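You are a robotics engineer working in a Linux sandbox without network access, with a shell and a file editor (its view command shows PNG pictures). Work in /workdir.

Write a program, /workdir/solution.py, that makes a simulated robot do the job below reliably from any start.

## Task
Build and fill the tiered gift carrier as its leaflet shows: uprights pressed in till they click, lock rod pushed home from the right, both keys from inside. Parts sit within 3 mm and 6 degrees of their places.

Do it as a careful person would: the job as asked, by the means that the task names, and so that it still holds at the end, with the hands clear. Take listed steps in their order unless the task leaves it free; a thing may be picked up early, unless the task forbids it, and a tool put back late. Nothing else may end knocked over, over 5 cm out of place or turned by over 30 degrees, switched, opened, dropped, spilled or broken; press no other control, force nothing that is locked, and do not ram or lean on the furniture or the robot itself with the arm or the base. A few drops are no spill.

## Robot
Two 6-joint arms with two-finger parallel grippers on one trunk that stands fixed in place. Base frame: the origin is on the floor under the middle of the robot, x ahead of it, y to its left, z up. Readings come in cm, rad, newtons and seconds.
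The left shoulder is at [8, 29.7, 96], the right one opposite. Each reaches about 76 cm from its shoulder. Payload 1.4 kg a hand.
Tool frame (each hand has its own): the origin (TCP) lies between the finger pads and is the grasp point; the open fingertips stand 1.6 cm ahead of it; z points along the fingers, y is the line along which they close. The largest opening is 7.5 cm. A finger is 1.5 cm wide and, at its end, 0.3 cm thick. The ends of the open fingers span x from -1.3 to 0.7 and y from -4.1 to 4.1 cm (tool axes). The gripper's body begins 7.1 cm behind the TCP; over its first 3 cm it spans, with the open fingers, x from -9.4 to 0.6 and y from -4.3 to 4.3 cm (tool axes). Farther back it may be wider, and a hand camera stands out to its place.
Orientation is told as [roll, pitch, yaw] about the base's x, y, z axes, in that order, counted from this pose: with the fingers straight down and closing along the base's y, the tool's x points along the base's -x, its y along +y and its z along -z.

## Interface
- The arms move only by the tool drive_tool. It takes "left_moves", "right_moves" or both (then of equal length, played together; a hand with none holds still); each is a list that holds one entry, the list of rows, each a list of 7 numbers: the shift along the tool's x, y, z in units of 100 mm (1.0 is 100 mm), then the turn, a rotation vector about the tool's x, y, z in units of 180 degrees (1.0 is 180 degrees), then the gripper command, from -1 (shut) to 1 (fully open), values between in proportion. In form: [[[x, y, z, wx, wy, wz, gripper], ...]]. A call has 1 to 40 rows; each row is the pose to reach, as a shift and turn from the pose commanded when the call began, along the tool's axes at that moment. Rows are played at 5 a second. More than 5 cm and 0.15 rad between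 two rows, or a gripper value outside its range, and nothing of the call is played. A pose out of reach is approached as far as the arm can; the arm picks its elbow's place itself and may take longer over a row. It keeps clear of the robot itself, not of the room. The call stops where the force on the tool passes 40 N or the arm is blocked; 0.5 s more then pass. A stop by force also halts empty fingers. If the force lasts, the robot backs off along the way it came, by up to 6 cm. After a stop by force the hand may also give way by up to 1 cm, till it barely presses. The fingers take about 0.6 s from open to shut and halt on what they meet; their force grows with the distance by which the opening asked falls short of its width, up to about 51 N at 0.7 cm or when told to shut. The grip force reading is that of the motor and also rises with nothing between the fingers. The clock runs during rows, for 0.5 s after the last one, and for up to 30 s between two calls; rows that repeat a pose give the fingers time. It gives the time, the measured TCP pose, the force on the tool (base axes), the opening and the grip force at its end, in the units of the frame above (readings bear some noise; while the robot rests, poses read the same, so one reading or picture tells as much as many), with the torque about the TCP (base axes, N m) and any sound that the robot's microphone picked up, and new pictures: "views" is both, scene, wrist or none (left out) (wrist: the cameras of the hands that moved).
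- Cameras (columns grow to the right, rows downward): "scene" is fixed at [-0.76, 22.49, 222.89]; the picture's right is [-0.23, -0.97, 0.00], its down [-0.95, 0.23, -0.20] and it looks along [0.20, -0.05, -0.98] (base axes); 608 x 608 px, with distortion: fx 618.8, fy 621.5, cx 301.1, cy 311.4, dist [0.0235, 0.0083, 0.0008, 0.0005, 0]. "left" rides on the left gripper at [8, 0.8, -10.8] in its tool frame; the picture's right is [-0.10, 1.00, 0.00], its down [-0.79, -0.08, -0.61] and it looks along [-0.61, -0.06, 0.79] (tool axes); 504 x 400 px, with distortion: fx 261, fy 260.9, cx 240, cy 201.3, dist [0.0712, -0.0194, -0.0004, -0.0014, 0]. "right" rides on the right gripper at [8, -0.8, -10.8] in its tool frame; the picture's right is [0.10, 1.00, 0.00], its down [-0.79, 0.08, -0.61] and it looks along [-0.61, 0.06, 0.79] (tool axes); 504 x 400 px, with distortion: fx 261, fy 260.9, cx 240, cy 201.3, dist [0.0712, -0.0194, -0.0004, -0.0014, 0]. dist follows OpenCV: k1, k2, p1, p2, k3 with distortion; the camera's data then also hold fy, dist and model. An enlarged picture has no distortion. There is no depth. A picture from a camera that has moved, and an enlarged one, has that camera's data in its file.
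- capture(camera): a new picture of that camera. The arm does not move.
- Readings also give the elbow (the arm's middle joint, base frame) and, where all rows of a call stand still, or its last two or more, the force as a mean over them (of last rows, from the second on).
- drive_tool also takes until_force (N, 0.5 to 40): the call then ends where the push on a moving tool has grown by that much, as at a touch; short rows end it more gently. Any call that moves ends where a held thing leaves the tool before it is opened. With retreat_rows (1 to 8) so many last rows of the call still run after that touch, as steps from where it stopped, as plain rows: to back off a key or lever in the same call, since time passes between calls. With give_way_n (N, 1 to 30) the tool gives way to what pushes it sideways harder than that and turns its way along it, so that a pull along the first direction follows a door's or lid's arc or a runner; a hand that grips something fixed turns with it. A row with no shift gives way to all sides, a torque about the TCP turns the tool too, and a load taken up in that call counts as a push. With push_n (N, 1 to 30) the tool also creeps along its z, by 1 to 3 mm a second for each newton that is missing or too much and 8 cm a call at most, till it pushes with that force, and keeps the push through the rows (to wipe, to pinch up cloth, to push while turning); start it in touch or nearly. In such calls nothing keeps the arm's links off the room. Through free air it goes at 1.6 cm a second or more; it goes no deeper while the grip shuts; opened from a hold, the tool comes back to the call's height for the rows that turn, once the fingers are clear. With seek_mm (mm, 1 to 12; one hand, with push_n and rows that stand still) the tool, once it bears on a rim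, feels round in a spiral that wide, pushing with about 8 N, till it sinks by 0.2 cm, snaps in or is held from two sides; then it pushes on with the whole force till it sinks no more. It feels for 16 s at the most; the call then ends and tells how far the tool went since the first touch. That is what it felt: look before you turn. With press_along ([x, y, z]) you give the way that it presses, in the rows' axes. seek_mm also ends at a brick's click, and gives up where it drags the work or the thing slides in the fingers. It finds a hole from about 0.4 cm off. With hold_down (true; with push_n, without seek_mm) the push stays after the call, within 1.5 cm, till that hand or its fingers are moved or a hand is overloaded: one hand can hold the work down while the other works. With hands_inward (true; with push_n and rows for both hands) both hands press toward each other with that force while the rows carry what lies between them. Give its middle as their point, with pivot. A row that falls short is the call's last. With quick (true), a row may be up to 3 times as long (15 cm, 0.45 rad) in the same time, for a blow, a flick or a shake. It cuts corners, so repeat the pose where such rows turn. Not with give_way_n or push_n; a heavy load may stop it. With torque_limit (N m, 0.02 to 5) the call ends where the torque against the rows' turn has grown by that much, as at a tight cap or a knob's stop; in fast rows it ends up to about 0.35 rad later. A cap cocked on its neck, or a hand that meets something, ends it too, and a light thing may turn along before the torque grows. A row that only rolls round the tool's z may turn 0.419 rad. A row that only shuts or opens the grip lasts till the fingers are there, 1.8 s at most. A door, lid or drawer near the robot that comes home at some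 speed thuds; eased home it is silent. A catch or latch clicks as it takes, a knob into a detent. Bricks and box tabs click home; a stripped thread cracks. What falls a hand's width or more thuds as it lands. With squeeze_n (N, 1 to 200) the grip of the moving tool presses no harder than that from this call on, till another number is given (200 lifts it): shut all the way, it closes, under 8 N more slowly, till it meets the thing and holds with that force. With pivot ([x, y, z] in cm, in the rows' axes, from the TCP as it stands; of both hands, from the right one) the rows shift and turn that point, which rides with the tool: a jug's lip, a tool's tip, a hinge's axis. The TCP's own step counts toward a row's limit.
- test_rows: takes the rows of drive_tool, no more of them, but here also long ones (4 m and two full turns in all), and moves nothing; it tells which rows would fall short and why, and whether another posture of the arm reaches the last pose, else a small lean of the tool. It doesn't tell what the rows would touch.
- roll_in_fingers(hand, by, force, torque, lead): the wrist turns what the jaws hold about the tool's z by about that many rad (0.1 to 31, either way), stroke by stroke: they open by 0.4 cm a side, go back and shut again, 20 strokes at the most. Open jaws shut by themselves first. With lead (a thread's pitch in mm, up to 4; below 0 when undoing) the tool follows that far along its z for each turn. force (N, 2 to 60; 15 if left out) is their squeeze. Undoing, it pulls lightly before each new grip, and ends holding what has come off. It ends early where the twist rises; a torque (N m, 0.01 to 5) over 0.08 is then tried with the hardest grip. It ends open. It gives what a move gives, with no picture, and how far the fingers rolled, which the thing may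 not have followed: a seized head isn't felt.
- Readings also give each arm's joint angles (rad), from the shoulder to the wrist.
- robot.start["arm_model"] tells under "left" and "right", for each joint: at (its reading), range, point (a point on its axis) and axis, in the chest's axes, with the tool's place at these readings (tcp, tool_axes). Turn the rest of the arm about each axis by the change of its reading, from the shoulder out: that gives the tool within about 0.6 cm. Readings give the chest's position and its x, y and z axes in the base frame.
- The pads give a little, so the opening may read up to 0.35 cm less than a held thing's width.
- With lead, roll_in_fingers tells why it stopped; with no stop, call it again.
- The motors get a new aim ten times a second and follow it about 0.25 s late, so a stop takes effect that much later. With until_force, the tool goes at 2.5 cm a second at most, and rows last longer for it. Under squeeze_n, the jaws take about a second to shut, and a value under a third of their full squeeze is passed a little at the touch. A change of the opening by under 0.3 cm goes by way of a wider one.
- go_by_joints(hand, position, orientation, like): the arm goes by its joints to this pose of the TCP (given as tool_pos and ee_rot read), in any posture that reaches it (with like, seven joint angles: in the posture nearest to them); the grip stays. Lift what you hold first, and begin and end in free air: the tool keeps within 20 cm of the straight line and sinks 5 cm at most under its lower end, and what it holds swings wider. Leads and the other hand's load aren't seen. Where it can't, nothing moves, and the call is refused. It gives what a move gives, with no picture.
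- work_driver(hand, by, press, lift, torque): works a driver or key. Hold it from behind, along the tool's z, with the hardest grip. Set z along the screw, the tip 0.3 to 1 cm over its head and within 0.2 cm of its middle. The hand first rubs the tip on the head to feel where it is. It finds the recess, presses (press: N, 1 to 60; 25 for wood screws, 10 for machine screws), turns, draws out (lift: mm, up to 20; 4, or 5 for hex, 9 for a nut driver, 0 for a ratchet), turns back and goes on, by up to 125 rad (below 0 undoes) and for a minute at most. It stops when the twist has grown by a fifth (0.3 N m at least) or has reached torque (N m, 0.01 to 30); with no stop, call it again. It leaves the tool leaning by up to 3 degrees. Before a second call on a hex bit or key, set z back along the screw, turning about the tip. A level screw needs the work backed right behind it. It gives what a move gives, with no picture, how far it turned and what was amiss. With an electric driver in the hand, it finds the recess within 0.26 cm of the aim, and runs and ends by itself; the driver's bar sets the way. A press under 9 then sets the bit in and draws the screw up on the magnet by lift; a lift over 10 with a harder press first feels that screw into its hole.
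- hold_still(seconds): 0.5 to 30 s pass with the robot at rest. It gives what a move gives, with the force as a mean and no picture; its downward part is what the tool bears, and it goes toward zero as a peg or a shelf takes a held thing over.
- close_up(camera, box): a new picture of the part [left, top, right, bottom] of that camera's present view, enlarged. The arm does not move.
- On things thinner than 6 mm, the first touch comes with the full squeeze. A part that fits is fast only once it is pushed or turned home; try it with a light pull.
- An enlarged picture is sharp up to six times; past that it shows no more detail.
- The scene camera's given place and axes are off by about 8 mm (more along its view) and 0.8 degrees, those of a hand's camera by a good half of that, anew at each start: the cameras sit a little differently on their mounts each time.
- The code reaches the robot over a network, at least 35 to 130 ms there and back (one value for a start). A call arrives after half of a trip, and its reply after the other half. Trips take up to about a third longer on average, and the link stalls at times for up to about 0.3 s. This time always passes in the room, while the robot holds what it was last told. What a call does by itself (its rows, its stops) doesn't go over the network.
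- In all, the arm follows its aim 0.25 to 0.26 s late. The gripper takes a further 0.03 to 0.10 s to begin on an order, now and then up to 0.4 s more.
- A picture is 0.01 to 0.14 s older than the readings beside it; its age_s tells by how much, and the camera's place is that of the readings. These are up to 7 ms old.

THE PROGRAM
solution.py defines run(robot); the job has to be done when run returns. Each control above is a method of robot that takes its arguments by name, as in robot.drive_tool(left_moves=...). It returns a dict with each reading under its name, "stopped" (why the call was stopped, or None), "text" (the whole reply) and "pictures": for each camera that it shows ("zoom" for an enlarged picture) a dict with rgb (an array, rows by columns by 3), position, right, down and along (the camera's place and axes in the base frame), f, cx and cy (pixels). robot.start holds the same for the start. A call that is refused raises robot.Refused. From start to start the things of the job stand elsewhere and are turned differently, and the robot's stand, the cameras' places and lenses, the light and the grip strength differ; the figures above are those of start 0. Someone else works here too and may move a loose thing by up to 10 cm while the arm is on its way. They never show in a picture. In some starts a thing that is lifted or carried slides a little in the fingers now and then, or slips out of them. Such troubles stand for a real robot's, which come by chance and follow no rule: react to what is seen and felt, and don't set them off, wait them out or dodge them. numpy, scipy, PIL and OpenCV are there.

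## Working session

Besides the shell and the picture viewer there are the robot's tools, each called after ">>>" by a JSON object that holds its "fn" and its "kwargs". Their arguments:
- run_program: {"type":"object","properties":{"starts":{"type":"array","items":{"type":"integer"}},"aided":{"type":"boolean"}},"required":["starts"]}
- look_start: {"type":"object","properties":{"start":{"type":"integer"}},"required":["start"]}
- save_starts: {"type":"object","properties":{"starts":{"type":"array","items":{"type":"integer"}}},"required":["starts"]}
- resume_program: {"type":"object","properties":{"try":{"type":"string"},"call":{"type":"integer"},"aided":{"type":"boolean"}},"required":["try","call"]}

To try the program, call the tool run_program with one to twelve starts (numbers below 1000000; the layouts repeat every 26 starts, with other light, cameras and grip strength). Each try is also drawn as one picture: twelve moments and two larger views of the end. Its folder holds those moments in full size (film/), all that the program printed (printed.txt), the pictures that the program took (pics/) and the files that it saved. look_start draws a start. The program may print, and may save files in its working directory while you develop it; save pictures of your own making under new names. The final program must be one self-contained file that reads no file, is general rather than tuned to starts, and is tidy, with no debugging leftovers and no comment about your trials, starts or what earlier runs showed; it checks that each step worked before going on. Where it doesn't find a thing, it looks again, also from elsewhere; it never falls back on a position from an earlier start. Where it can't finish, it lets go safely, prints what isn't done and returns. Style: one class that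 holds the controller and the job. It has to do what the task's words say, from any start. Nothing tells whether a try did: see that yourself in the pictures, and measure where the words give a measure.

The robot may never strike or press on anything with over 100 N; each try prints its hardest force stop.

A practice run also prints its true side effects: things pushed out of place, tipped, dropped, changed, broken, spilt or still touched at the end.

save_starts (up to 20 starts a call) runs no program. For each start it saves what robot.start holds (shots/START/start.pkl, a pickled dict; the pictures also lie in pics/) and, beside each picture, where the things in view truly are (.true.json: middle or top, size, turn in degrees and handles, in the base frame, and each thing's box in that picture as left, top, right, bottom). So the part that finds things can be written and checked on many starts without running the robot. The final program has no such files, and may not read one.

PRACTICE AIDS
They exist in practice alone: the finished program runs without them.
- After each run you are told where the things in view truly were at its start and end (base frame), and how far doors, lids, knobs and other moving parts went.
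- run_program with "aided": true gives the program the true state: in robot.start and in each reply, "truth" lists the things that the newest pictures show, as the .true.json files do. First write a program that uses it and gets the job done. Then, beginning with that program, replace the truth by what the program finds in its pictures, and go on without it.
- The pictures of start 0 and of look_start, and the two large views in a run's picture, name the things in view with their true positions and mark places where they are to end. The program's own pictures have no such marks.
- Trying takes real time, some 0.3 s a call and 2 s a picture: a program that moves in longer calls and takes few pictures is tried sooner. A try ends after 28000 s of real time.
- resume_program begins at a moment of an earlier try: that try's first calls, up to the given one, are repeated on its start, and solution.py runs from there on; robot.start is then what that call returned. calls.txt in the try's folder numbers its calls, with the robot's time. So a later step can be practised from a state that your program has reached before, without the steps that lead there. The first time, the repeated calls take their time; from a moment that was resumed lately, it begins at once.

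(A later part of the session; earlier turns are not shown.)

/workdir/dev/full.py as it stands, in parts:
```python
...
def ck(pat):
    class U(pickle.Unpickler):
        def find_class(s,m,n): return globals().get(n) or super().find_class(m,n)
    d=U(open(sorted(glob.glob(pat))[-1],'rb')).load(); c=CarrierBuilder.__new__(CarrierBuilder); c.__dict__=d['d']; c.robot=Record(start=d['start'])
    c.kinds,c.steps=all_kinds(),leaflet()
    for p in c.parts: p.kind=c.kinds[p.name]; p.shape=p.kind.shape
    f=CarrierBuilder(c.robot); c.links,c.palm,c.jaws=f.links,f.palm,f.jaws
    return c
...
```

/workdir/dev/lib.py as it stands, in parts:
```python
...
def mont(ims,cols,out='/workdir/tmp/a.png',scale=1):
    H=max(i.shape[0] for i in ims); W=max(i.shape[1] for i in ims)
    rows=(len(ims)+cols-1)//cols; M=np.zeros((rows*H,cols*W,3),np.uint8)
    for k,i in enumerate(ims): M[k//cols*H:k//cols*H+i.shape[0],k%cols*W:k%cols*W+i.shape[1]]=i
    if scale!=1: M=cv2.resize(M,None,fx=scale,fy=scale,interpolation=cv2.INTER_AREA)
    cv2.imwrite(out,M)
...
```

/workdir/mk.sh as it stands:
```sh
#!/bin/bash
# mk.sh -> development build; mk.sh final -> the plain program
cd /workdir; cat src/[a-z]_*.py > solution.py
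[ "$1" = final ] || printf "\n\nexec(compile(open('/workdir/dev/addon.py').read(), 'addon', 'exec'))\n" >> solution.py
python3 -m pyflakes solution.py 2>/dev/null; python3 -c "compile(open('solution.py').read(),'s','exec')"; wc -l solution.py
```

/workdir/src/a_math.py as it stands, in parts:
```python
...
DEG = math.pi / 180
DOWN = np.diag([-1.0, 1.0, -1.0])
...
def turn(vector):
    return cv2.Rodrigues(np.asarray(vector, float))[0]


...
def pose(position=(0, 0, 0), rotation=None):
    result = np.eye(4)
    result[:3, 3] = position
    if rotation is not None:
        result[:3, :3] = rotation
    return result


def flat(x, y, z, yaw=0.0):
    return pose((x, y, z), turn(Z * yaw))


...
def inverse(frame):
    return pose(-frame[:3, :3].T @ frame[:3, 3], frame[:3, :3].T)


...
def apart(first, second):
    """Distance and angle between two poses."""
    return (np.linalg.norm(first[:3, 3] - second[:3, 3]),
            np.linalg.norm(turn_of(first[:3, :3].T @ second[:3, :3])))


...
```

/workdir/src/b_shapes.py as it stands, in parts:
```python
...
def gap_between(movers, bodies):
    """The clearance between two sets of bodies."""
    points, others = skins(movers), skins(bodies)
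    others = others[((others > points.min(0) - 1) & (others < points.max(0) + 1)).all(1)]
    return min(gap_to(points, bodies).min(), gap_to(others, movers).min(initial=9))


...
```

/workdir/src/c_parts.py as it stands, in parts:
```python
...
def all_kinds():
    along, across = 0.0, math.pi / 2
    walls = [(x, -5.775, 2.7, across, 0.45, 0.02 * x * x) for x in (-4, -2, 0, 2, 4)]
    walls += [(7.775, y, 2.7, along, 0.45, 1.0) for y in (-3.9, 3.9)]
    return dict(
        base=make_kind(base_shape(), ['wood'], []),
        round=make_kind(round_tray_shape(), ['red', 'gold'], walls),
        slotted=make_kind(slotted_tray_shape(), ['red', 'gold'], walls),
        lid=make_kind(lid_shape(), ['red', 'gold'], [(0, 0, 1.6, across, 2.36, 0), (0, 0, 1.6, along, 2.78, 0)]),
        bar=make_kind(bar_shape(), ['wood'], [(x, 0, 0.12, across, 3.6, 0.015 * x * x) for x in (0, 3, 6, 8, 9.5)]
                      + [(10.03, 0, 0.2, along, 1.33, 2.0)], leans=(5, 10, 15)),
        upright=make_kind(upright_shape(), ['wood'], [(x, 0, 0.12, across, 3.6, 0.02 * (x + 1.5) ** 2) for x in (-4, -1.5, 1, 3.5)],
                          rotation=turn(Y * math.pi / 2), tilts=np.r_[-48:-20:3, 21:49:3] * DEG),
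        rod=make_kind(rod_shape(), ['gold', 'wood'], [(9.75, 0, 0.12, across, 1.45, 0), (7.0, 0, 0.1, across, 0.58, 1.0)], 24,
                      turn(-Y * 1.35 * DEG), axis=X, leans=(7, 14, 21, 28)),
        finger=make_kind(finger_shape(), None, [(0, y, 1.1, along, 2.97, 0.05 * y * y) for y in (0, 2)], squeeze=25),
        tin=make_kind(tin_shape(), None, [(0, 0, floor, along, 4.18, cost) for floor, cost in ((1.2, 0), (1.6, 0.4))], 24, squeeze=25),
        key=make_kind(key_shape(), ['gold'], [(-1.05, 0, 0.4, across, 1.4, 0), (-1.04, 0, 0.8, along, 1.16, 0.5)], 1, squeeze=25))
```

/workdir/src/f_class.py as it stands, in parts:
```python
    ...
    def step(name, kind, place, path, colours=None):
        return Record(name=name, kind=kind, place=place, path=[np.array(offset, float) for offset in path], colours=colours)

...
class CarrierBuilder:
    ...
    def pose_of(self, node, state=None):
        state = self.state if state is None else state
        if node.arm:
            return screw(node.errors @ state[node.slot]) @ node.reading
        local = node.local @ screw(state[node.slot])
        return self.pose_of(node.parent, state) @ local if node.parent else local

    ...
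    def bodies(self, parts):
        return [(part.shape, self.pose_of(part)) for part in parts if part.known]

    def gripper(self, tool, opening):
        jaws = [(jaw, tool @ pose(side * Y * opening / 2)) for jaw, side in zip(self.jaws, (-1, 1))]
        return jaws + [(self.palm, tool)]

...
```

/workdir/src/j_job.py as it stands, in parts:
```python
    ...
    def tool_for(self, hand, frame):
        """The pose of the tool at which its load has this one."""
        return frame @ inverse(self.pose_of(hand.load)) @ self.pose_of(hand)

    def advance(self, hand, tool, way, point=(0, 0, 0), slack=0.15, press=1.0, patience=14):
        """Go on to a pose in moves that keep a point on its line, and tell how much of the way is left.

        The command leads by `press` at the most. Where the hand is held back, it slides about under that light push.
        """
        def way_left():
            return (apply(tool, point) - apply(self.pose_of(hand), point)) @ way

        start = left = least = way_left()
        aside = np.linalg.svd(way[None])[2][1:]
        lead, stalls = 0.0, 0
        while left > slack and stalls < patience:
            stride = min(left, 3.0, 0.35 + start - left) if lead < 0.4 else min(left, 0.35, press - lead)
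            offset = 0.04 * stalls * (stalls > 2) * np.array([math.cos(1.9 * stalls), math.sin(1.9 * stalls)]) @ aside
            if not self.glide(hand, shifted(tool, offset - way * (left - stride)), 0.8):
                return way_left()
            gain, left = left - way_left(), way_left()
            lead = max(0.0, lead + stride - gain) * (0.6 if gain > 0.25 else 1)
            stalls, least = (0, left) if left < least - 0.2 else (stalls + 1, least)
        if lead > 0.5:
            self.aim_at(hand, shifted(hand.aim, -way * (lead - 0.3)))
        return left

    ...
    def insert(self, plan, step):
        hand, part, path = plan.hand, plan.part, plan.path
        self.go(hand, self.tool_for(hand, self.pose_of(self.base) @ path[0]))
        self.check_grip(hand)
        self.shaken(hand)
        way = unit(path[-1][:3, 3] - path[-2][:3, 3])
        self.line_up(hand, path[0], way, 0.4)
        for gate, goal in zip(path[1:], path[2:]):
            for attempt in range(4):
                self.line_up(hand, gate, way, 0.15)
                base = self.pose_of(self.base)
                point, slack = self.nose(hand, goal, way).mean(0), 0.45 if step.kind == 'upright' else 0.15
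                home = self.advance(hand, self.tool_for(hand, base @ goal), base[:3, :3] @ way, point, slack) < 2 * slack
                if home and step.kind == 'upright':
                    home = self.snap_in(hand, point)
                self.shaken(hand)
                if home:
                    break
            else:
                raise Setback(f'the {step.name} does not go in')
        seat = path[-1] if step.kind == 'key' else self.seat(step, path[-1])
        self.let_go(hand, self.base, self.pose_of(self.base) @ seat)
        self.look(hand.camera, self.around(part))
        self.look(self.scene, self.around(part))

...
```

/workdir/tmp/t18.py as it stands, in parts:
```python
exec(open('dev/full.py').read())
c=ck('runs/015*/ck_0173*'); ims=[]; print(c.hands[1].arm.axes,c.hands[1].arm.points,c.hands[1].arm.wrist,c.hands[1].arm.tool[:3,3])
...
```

```bash
cd /workdir && ./sm 017; ./lg 017 357 420 | cut -c1-200 | head -70
```

```text
173 back right tin: l1.42/w4.18 r1.26/w4.18 a3(0.01) = [.09 -.07 .10][-.32 .21 -.02] 45s 
204 front left tin: l1.38/w4.18 a2(0.08) = [-.02 -.01 .06][-1.12 -.10 -.01] 84s 
236 front right tin: l1.41/w4.18 a6(0.02) = [-.08 -.02 .03][-.81 -.00 -.04] 125s 
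266 slotted tray: r0.35/w0.45 a7(-0.06) a2(0.08) = [-.02 .07 .00][.34 .13 .05] 193s 
307 left tea finger: r2.31/w2.97 r2.21/w2.97 a3(0.14) = [-.01 -.04 -.00][-.72 -.03 .31] 240s 
333 right tea finger: r2.37/w2.97 a2(0.10) = [.04 -.18 -.04][-1.39 -.38 .26] 288s 
358 middle tea finger: r1.04/w2.97 a20(0.35) a18(0.40) a23(0.48) a18(0.31) !471 the middle tea finger does not go in! 
raise Setback(f'the {step.name} does not go in') 
<run_path>.Setback: the middle tea finger does not go in
resumed /workdir/runs/015_start1/ck_0173_s4.pkl
357 see scene f2890 0.7s base:.91/72(0.4) upright:.80/82(0.3) upright:.81/55(0.5) round:.97/47(0.4) slotted:.81/335(0.3) finger:.96/77(0.4) finger:.99/167(0.3) bar:.96/140(0.0)
357 DONE right tea finger [.04 -.18 -.04][-1.39 -.38 .26]
358 >do middle tea finger
358 >plan finger middle tea finger
358 plan ('right', 'cost 1.04', '', 'w', 2.97, 'z', '[.43 .25 -.87]')
358 >take finger
358 >park left
358 >travel right [42.77 -62.06 81.20] 
359 mv r 1 cmd [.00 .00 .00] got [.03 -.01 .01] lead [-.05 .14 .26] F [-0.2 -0.1 0.3] op 3.94/3.97 
362 mv r 47 cmd [1.06 -47.68 -6.50] got [1.04 -47.34 -6.09] lead [-.03 -.20 -.15] F [-1.2 2.2 0.3] op 3.94/3.97 
363 see right f444 0.1s finger:.94/204(0.9) rod:.81/39(1.7)
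364 mv r 4 cmd [1.28 .53 -2.89] got [1.22 .16 -2.67] lead [.02 .16 -.37] F [0.2 0.2 0.5] op 3.94/3.97 
365 see right f399 0.3s finger:.87/189(1.1) rod:.82/41(1.3) bar:.98/15(1.6)
366 mv r 3 cmd [.88 .98 -1.92] got [.90 .95 -1.95] lead [.00 .19 -.34] F [ 0.2 -0.6 0.8] op 3.94/3.97 
367 mv r 1 cmd [.00 .00 .00] got [.00 .04 -.13] lead [.00 .15 -.21] F [-0.4 1. 0.3] op 2.94/.00 squeeze_n 
368 mv r 4 cmd [.01 .01 3.00] got [-.41 .26 2.04] lead [.42 -.10 .75] F [-1.3 1.5 -0.6] op 2.94/.00 
369 see right f324 0.2s base:.96/30(2.2) round:.99/12(2.2) slotted:.99/5(2.2) finger:.85/164(1.8) lid:.84/14(3.2) rod:.87/40(1.4) bar:.92/72(2.3)
369 >insert finger middle tea finger
369 >travel right [44.61 -1.95 88.42] 
371 mv r 39 cmd [-.18 5.33 8.98] got [.08 5.14 9.83] lead [.16 .10 -.10] F [ 1.1 0.4 -0.3] op 2.94/.00 
371 >line_up right [.00 -.00 11.70] 
372 see right f266 0.5s upright:.94/150(0.8) upright:.93/150(0.6) slotted:.92/388(0.7) finger:.81/121(0.6) finger:.80/113(0.7) finger:.91/143(0.3) lid:.95/171(0.7) rod:.97/23(1.1)
373 see scene f2187 0.7s base:.92/162(0.2) upright:.85/80(0.2) round:.96/82(0.2) slotted:.92/216(0.2) finger:.97/163(0.2) finger:.98/7(0.7) rod:.99/8(0.0) bar:.98/174(0.0)
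373 off [.09 -.20 .10][-.57 -.08 .01] held [.78 -.00 2.58][11.25 -11.28 -29.86]
373 >line_up right [.00 -.00 7.80] 
374 mv r 2 cmd [.16 .12 -3.99] got [.13 .17 -3.99] lead [.20 .04 -.10] F [-0.3 -0.8 0.5] op 2.94/.00 
375 see right f266 0.5s upright:.88/111(0.2) upright:.97/98(0.3) round:.94/55(0.4) slotted:.87/382(0.3) finger:.76/94(0.4) finger:.78/81(0.3) finger:.85/115(0.1) lid:.93/110(0.3) rod:.76/13(0.7)
376 see scene f2262 0.2s base:.90/151(0.0) upright:.86/81(0.0) round:.95/72(0.0) slotted:.92/195(0.0) finger:.96/141(0.0) bar:.98/223(0.0)
376 off [-.07 -.03 -.01][.05 .16 .05] held [.77 -.01 2.57][11.36 -11.34 -29.70]
376 >advance right [44.71 -1.95 83.38] 
377 mv r 1 cmd [.04 -.06 -.35] got [.08 -.11 -.29] lead [.15 .09 -.16] F [ 1.2 -0.1 0.2] op 2.94/.00 nose[.06 .04 .81][.05 -.09 -.33]
378 mv r 1 cmd [-.05 .05 -.64] got [-.04 .14 -.10] lead [.15 -.00 -.70] F [-1.8 -1.1 3.3] op 2.94/.00 nose[-.08 .02 .71][.16 -.14 -.01]
379 mv r 1 cmd [-.01 -.09 -.35] got [.12 -.13 -.12] lead [.02 .04 -.93] F [-2.4 -0.8 3.8] op 2.94/.00 nose[.04 .14 .59][.38 .01 -.04]
380 mv r 1 cmd [-.13 .04 -.20] got [.05 .07 -.12] lead [-.16 .01 -1.00] F [-1.4 -0.5 4.1] op 2.94/.00 nose[-.03 .19 .47][.49 .11 .02]
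381 mv r 1 cmd [-.18 -.03 -.12] got [.08 -.01 -.15] lead [-.42 -.02 -.97] F [-2.6 -1.6 4. ] op 2.94/.00 nose[-.02 .28 .32][.66 .21 .02]
382 mv r 1 cmd [-.26 -.03 -.15] got [-.02 .08 .02] lead [-.66 -.12 -1.14] F [0.1 0.3 5. ] op 2.94/.00 nose[-.09 .27 .34][.66 .06 -.00]
383 mv r 1 cmd [-.24 -.10 .03] got [-.09 .07 .03] lead [-.82 -.30 -1.14] F [ 0.5 -0.6 3. ] op 2.94/.00 nose[-.17 .17 .37][.55 .06 .11]
384 mv r 1 cmd [-.15 -.17 .04] got [.03 -.05 -.01] lead [-1.00 -.42 -1.09] F [-0.4 -0.1 1.4] op 2.94/.00 nose[-.11 .19 .35][.26 .06 -.01]
385 mv r 1 cmd [-.24 -.02 -.01] got [.02 -.05 .04] lead [-1.26 -.39 -1.14] F [1.1 0.3 2.6] op 2.94/.00 nose[-.07 .21 .39][.38 .15 -.07]
386 mv r 1 cmd [-.04 -.04 .05] got [-.05 .03 -.03] lead [-1.25 -.46 -1.06] F [ 0.1 -2. 2. ] op 2.94/.00 nose[-.09 .15 .36][.15 .06 -.13]
387 mv r 1 cmd [-.15 -.31 -.03] got [.04 -.11 .00] lead [-1.44 -.66 -1.09] F [ 1.8 -0.2 2. ] op 2.94/.00 nose[.01 .19 .37][.37 .26 -.18]
388 mv r 1 cmd [-.40 .10 .01] got [-.22 .08 .02] lead [-1.63 -.64 -1.10] F [2.2 0.4 2.4] op 2.94/.00 nose[-.08 -.02 .39][.32 .11 .01]
389 mv r 1 cmd [.22 .13 .04] got [-.09 -.07 .01] lead [-1.31 -.44 -1.07] F [1.1 0. 1.7] op 2.94/.00 nose[-.02 -.14 .39][-.25 .11 .00]
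390 mv r 1 cmd [.30 -.29 .00] got [.04 -.10 .02] lead [-1.06 -.63 -1.09] F [0.2 0.6 2.8] op 2.94/.00 nose[.08 -.12 .42][-.38 .03 .29]
391 mv r 1 cmd [-.26 .04 .01] got [-.07 .11 -.02] lead [-1.24 -.70 -1.06] F [0.9 1.2 4.2] op 2.94/.00 nose[-.02 -.18 .39][-.43 -.03 .20]
392 mv r 1 cmd [.23 .39 -.03] got [-.02 .08 .01] lead [-.99 -.39 -1.10] F [ 0.3 -0.5 1.1] op 2.94/.00 nose[-.09 -.19 .41][-.25 -.09 -.34]
393 mv r 1 cmd [.59 -.31 .01] got [.23 -.19 -.07] lead [-.64 -.50 -1.02] F [-3.5 -0.8 3.7] op 2.94/.00 nose[.12 .02 .34][-.38 -.42 .09]
394 mv r 1 cmd [-.38 -.23 -.08] got [-.02 -.03 -.01] lead [-1.00 -.70 -1.09] F [0.1 0. 5. ] op 2.94/.00 nose[.11 .01 .32][.12 .27 .09]
395 mv r 1 cmd [-.24 .60 -.01] got [-.10 .20 .02] lead [-1.14 -.30 -1.12] F [ 0.5 -0.8 1.5] op 2.94/.00 nose[-.08 -.06 .35][.47 .16 -.02]
396 mv r 1 cmd [-.00 .00 .72] got [-.13 -.10 .08] lead [-1.01 -.20 -.47] F [-1. 0.5 -0.4] op 2.94/.00 nose[.01 -.22 .43][-.16 .02 .05]
396 <advance .35
396 >line_up right [.00 -.00 7.80] 
397 mv r 1 cmd [.22 .02 .67] got [-.38 -.07 .14] lead [-.42 -.10 .06] F [-0.3 0.2 -0.7] op 2.94/.00 
398 mv r 1 cmd [.60 .09 .53] got [-.04 -.01 .12] lead [.22 .00 .46] F [ 1. 0.5 -0.6] op 2.94/.00 
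399 mv r 1 cmd [.63 .10 .42] got [.33 -.12 .12] lead [.52 .22 .76] F [-0.5 0.4 -0.2] op 2.94/.00 
400 mv r 1 cmd [.30 .22 .31] got [.24 .33 .34] lead [.58 .10 .73] F [ 1.3 0.1 -1. ] op 2.94/.00 
401 see right f266 0.6s upright:.89/106(1.2) upright:.93/97(1.2) round:.93/56(1.2) slotted:.90/381(1.1) finger:.66/92(1.2) finger:.74/79(1.2) finger:.73/113(1.1) lid:.93/113(2.1) rod:.67/12(0.7)
402 see scene f2262 0.6s base:.83/148(0.1) upright:.86/81(0.2) round:.95/70(0.1) slotted:.89/192(0.2) finger:.97/121(0.1) bar:.98/225(0.0)
402 off [-.09 -.13 .05][-.47 -.38 .06] held [.73 -.02 2.47][109.98 -11.19 -3.09]
402 >advance right [44.73 -1.95 83.27] 
403 mv r 1 cmd [.11 -.11 -.34] got [.35 -.18 -.13] lead [.34 .17 .52] F [ 0.3 0.2 -0.3] op 2.94/.00 nose[.08 .23 1.02][.16 .21 -.21]
404 mv r 1 cmd [-.24 .08 -.48] got [-.13 .15 -.26] lead [.23 .10 .29] F [-2.1 -1.3 -0.5] op 2.94/.00 nose[-.08 .13 .77][.56 .21 .02]
405 mv r 1 cmd [-.10 -.07 -.74] got [-.01 -.10 -.35] lead [.14 .13 -.09] F [-0.6 -0.3 0.8] op 2.94/.00 nose[.02 .11 .42][.44 .21 .02]
406 mv r 1 cmd [-.10 .03 -.42] got [.00 .11 -.03] lead [.04 .05 -.49] F [-1.8 -0.3 2.3] op 2.94/.00 nose[-.08 .12 .39][.45 .12 .08]
407 mv r 1 cmd [-.10 -.08 -.22] got [.13 -.11 -.07] lead [-.19 .07 -.63] F [-1.5 -1.3 2.5] op 2.94/.00 nose[.03 .24 .32][.45 .21 -.15]
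408 mv r 1 cmd [-.23 .02 -.07] got [-.08 .12 .00] lead [-.34 -.02 -.70] F [-0.8 -1. 2.1] op 2.94/.00 nose[-.09 .17 .32][.56 .02 .02]
409 mv r 1 cmd [-.22 .01 .01] got [-.02 .06 .01] lead [-.54 -.08 -.71] F [ 0.4 -0.7 1.5] op 2.94/.00 nose[-.14 .14 .33][.28 .02 .01]
410 mv r 1 cmd [.03 -.12 .01] got [.04 -.06 .01] lead [-.55 -.13 -.70] F [-0.3 -0.5 0.6] op 2.94/.00 nose[-.08 .18 .34][.16 .02 .01]
411 mv r 1 cmd [-.18 -.30 .01] got [.03 -.07 .01] lead [-.76 -.36 -.70] F [1.1 0.4 2.4] op 2.94/.00 nose[-.01 .20 .35][.22 .03 -.10]
```

View /workdir/runs/017_start1/film.png

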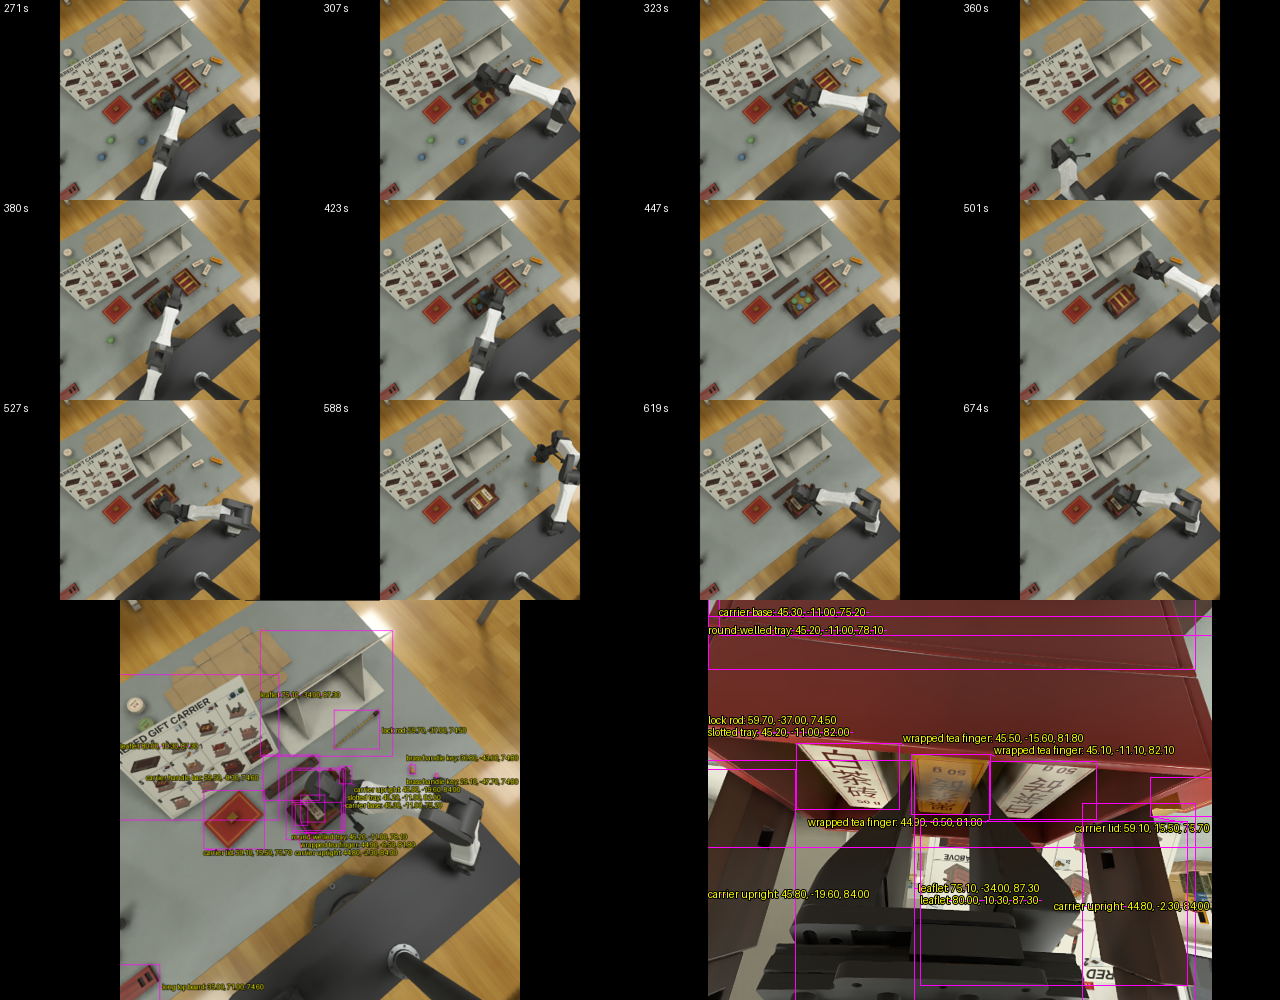

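```bash
cd /workdir && sed -i 's/s\/0\\.(\[0-9\]\[0-9\])\/.\\1\/g/s\/([^0-9])0\\.([0-9][0-9])\/\\1.\\2\/g/' lg && cat lg && cat > tmp/t19.py <<'E'
exec(open('dev/full.py').read())
c=ck('runs/017*/ck_0358*')
H=c.hands[1]; B=c.pose_of(c.base)
import re
l=[l for l in open('runs/017_start1/log.txt') if ' off ' in l and l.split()[0] in('376','402')]
for x in l:
    v=list(map(float,re.findall(r'-?\d+\.\d+',x[x.index('held'):]))); held=pose(v[:3],turn(np.array(v[3:])*DEG))
    for tw in c.kinds['finger'].twins:
      for dz in (0,0.33):
        tool=B@flat(0,0,6.7+dz)@tw@inverse(held)
        if abs(tool[2,3]-84)>3 or apart(tool,pose(tool[:3,3],DOWN))[1]>3: continue
        g=c.gripper(tool,2.94)
        print(dz,tool[:3,2],(inverse(B)@tool)[:3,3],{p.name+str(k):round(gap_between(g,c.bodies([p])),2) for k,p in enumerate(c.parts) if p.parent is c.base})
ims=[cv2.imread('runs/017_start1/v%04d.jpg'%n) for n in (369,375,401,402)]
mont(ims,2,scale=0.9)
E
python3 tmp/t19.py | sed 's/np.float64//g'
```

```text
#!/bin/bash
# lg [run] from to : compact log
r=$(ls -d /workdir/runs/$1* | tail -1); awk -v a=${2:-0} -v b=${3:-99999} '($1+0>=a && $1+0<=b) || $1+0==0' $r/log.txt | sed -E 's/^ *([0-9]+) +[0-9.]+ +([0-9]+) +/\1 /; s/ +/ /g; s/([^0-9])0\.([0-9][0-9])/\1.\2/g' | cut -c1-${W:-210}
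0 [ 0.501  0.027 -0.865] [-0.009 -0.623  9.31 ] {'upright1': (2.5), 'upright2': (2.5), 'round3': (2.5), 'tin4': (2.5), 'tin5': (2.33), 'tin6': (2.5), 'tin7': (2.31), 'slotted8': (0.14), 'finger9': (1.02), 'finger10': (0.98)}
0.33 [ 0.501  0.027 -0.865] [-0.009 -0.623  9.64 ] {'upright1': (2.5), 'upright2': (2.5), 'round3': (2.5), 'tin4': (2.5), 'tin5': (2.5), 'tin6': (2.5), 'tin7': (2.5), 'slotted8': (0.47), 'finger9': (1.02), 'finger10': (1.02)}
0 [ 0.508  0.027 -0.861] [-0.018 -0.626  9.198] {'upright1': (2.5), 'upright2': (2.5), 'round3': (2.5), 'tin4': (2.27), 'tin5': (2.22), 'tin6': (2.5), 'tin7': (2.2), 'slotted8': (0.03), 'finger9': (0.99), 'finger10': (0.91)}
0.33 [ 0.508  0.027 -0.861] [-0.018 -0.626  9.528] {'upright1': (2.5), 'upright2': (2.5), 'round3': (2.5), 'tin4': (2.5), 'tin5': (2.5), 'tin6': (2.5), 'tin7': (2.5), 'slotted8': (0.36), 'finger9': (1.03), 'finger10': (1.01)}
```

View /workdir/tmp/a.png

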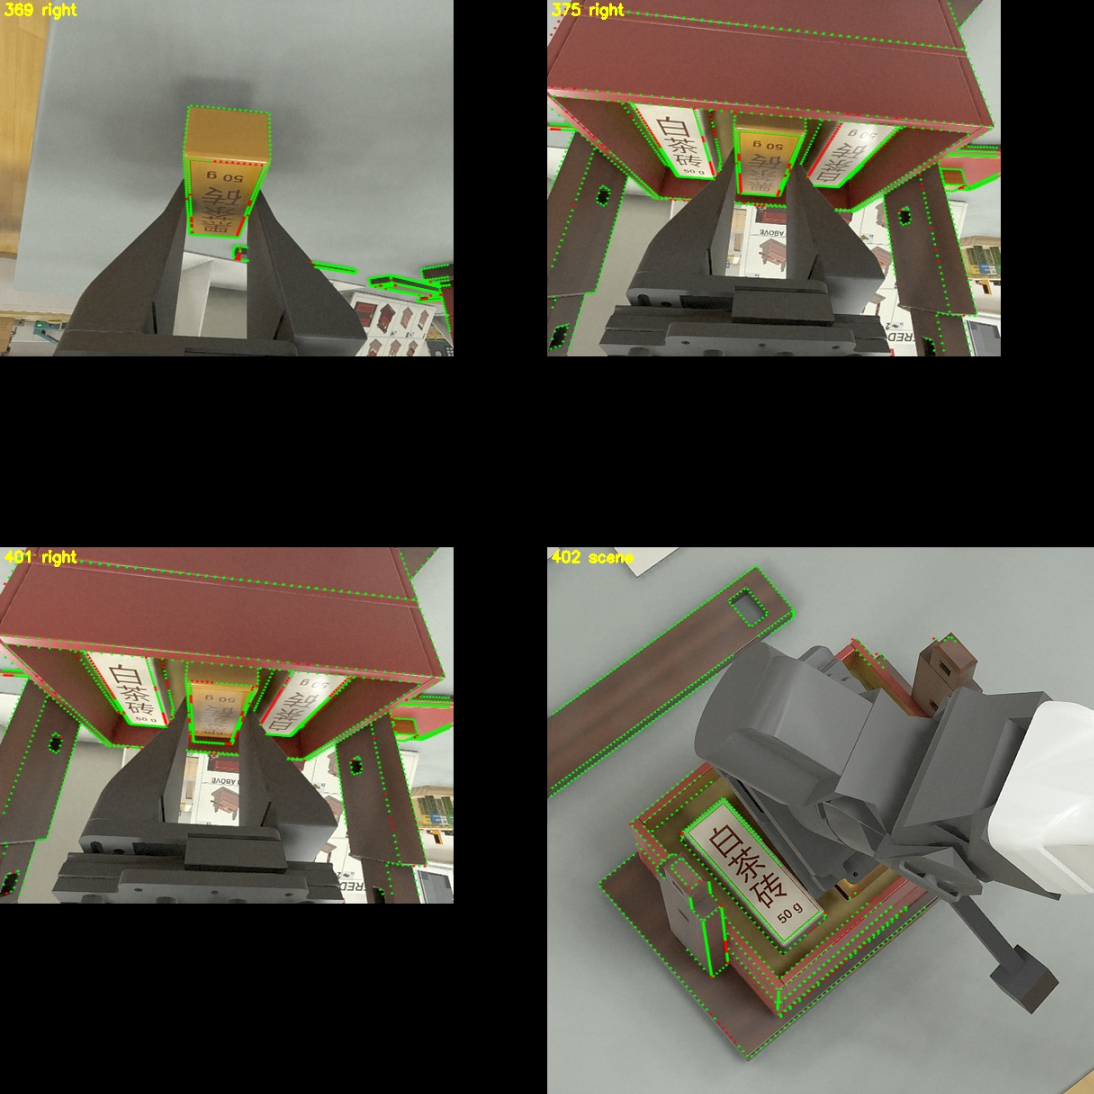

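```bash
cd /workdir && python3 - <<'E'
p='src/c_parts.py'; s=open(p).read()
s=s.replace("(0, y, 1.1, along, 2.97","(0, y, 1.25, along, 2.97").replace("((1.2, 0), (1.6, 0.4))","((1.35, 0), (1.65, 0.4))")
open(p,'w').write(s)
p='src/j_job.py'; s=open(p).read()
s=s.replace("def advance(self, hand, tool, way, point=(0, 0, 0), slack=0.15, press=1.0, patience=14):","def advance(self, hand, tool, way, point=(0, 0, 0), slack=0.15, enough=0.3, press=1.0):")
s=s.replace("while left > slack and stalls < patience:","while left > slack and stalls < (2 if left < enough else 14):")
s=s.replace("""                home = self.advance(hand, self.tool_for(hand, base @ goal), base[:3, :3] @ way, point, slack) < 2 * slack
""","""                enough = dict(upright=0.9, tin=0.5, finger=0.5, bar=0.8).get(step.kind, 0.3)
                home = self.advance(hand, self.tool_for(hand, base @ goal), base[:3, :3] @ way, point, slack, enough) < enough
""")
open(p,'w').write(s)
E
./mk.sh
```

```text
1490 solution.py
```

>>> {"fn": "resume_program", "kwargs": {"try": "017_start1", "call": 358, "aided": true}}

```text
start 1: the program ran to its end; ended at 866 s after 227 calls; force stops 0; side effects: none; picture: runs/018_start1/film.png
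truly, at the start (base frame, cm): carrier base middle [45.4, -11.0, 75.2], turned -87.0 degrees; round-welled tray middle [43.4, 13.0, 76.2], turned -87.0 degrees; slotted tray middle [45.7, -32.9, 76.2], turned 1.0 degrees; little tea tin middle [44.9, 29.5, 75.3], turned -175.0 degrees; little tea tin middle [39.8, 39.4, 75.3], turned -145.0 degrees; little tea tin middle [32.3, 14.2, 75.3], turned -136.0 degrees; little tea tin middle [65.3, 34.8, 75.3], turned -110.0 degrees; wrapped tea finger middle [44.3, -49.9, 75.1], turned -156.0 degrees; wrapped tea finger middle [45.4, -60.3, 75.1], turned -60.0 degrees; wrapped tea finger middle [51.8, -48.3, 75.1], turned -8.0 degrees; carrier lid middle [59.1, 15.5, 75.7], turned -82.0 degrees; lock rod middle [59.7, -37.0, 74.5], turned -86.0 degrees; carrier handle bar middle [59.5, -8.3, 74.6], turned -89.0 degrees; brass handle key middle [36.8, -43.0, 74.8], turned -28.0 degrees; brass handle key middle [29.1, -47.7, 74.8], turned -33.0 degrees; carrier upright middle [31.6, -1.3, 74.6], turned -83.0 degrees
truly, at the end (base frame, cm): carrier base middle [45.3, -11.0, 75.2], turned -87.0 degrees; round-welled tray middle [45.3, -10.9, 78.1], turned -87.0 degrees; slotted tray middle [45.4, -10.9, 82.0], turned 93.0 degrees; carrier lid middle [45.3, -11.0, 85.4], turned -87.0 degrees; lock rod middle [45.4, -11.6, 85.8], turned -87.0 degrees; carrier handle bar middle [45.3, -11.0, 91.2], turned -87.0 degrees; brass handle key middle [44.9, -3.7, 92.6], turned 94.0 degrees; brass handle key middle [45.6, -18.4, 92.6], turned -87.0 degrees; carrier upright middle [44.8, -2.3, 84.0], turned 93.0 degrees; carrier upright middle [45.8, -19.6, 84.0], turned 93.0 degrees; leaflet middle [75.1, -34.0, 87.3], turned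 90.0 degrees; long top board middle [35.0, 71.0, 74.6], turned -90.0 degrees
391 282s middle tea finger [0.08 -0.16 0.05][-0.23 0.29 0.18]
431 352s lid [-0.02 -0.00 0.22][0.06 -0.11 -0.06]
503 464s lock rod [-0.06 -0.15 0.18][0.19 -1.46 -0.50]
532 509s handle bar [0.18 0.05 0.07][0.27 -0.16 -0.34]
557 546s left key [-0.98 -0.07 -0.05][0.32 -1.33 0.08]
584 591s right key [-1.24 -0.01 -0.01][-0.33 0.06 -0.05]
```

```bash
cd /workdir && ./sm 018; grep -E "heard|leant|stopped" runs/018*/log.txt | cut -c1-220 | head
```

```text
358 middle tea finger: r0.47/w2.97 a8(0.35) = [.08 -.16 .05][-.23 .29 .18] 282s 
392 lid: l0.61/w2.78 a7(-0.35) a2(0.10) = [-.02 -.00 .22][.06 -.11 -.06] 352s 
432 lock rod: r4.90s/w1.45 >set_down a4(0.10) r0.65/w1.45 a6(0.02) a6(-0.01) a4(0.07) = [-.06 -.15 .18][.19 -1.46 -.50] 464s 
504 handle bar: r1.90/w3.6 a6(0.17) = [.18 .05 .07][.27 -.16 -.34] 509s 
533 left key: r2.00/w1.4 r1.94/w1.4 a3(-0.08) = [-.98 -.07 -.05][.32 -1.33 .08] 546s 
558 right key: r2.81/w1.16 a5(-0.25) = [-1.24 -.01 -.01][-.33 .06 -.05] 591s
```

View /workdir/runs/018_start1/film.png

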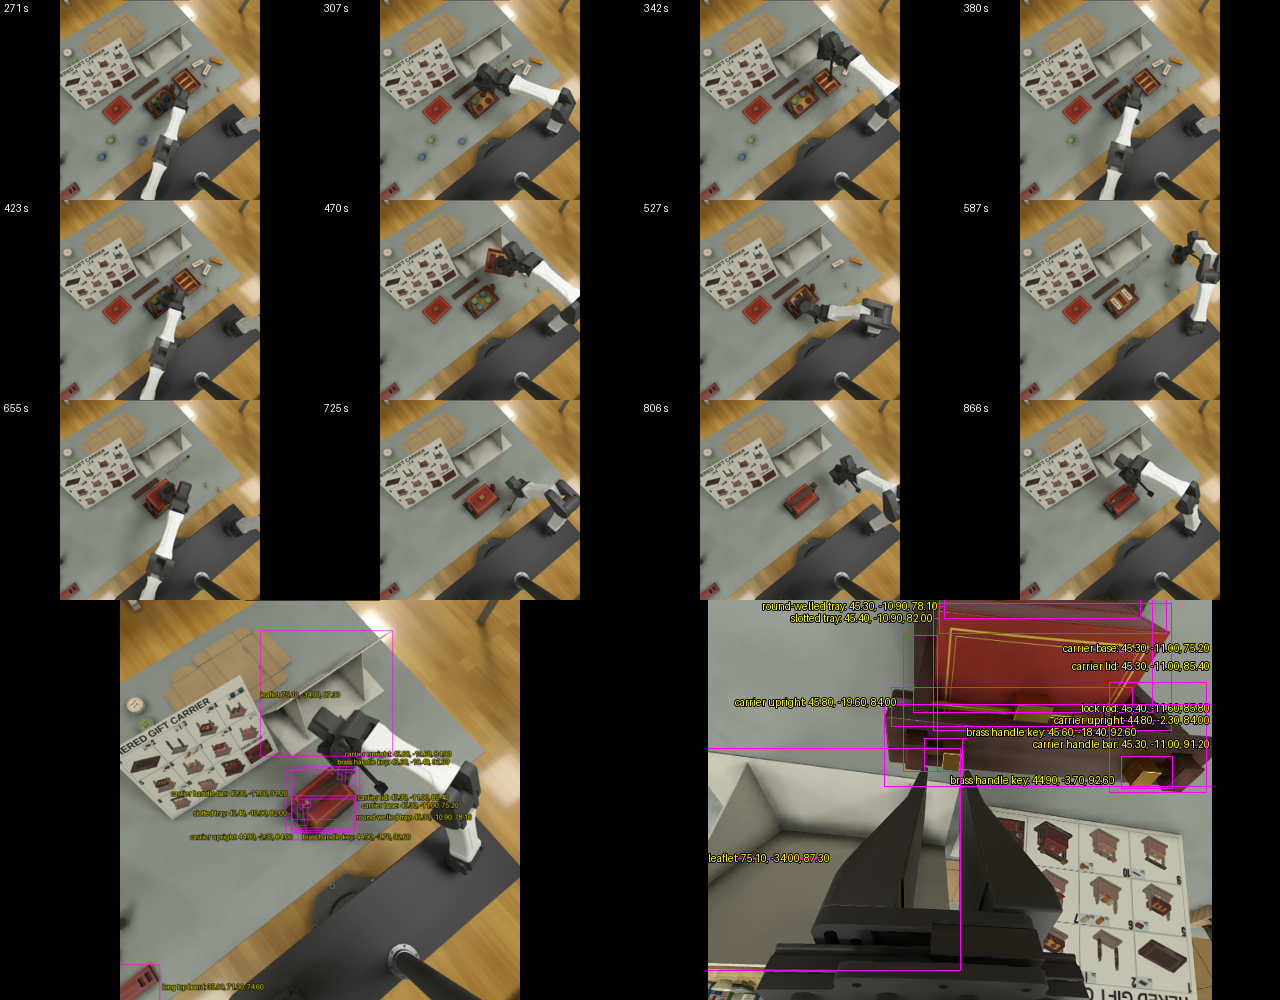

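```bash
cd /workdir && ls tmp/*.png pics | head -40; ls runs/00[2-6]*/ | head -60
```

```text
tmp/a.png
tmp/b.png
tmp/leaf.png
tmp/m1.png
tmp/m2.png
tmp/parts.png

pics:
runs/002_start1/:
pics

runs/003_start6/:
bar.png
base.png
calls.txt
film
film.png
keys.png
leaf.png
leaf1.png
leaf2.png
leaf3.png
leaf4.png
pics
printed.txt
rod.png
solution.py
tray.png
up.png

runs/004_start4/:
calls.txt
film
film.png
log.pkl
pics
printed.txt
s00_a.pkl
s00_a.png
s01_full.pkl
s01_full.png
s02_mid.pkl
s02_mid.png
solution.py

runs/005_start4/:
calls.txt
film
film.png
log.pkl
pics
printed.txt
s00_all.pkl
s00_all.png
s01_sc_base.pkl
s01_sc_base.png
s02_sc_round.pkl
s02_sc_round.png
s03_sc_slot.pkl
s03_sc_slot.png
s04_sc_lid.pkl
s04_sc_lid.png
s05_sc_bar.pkl
s05_sc_bar.png
s06_sc_rod.pkl
s06_sc_rod.png
s07_sc_up1.pkl
s07_sc_up1.png
```

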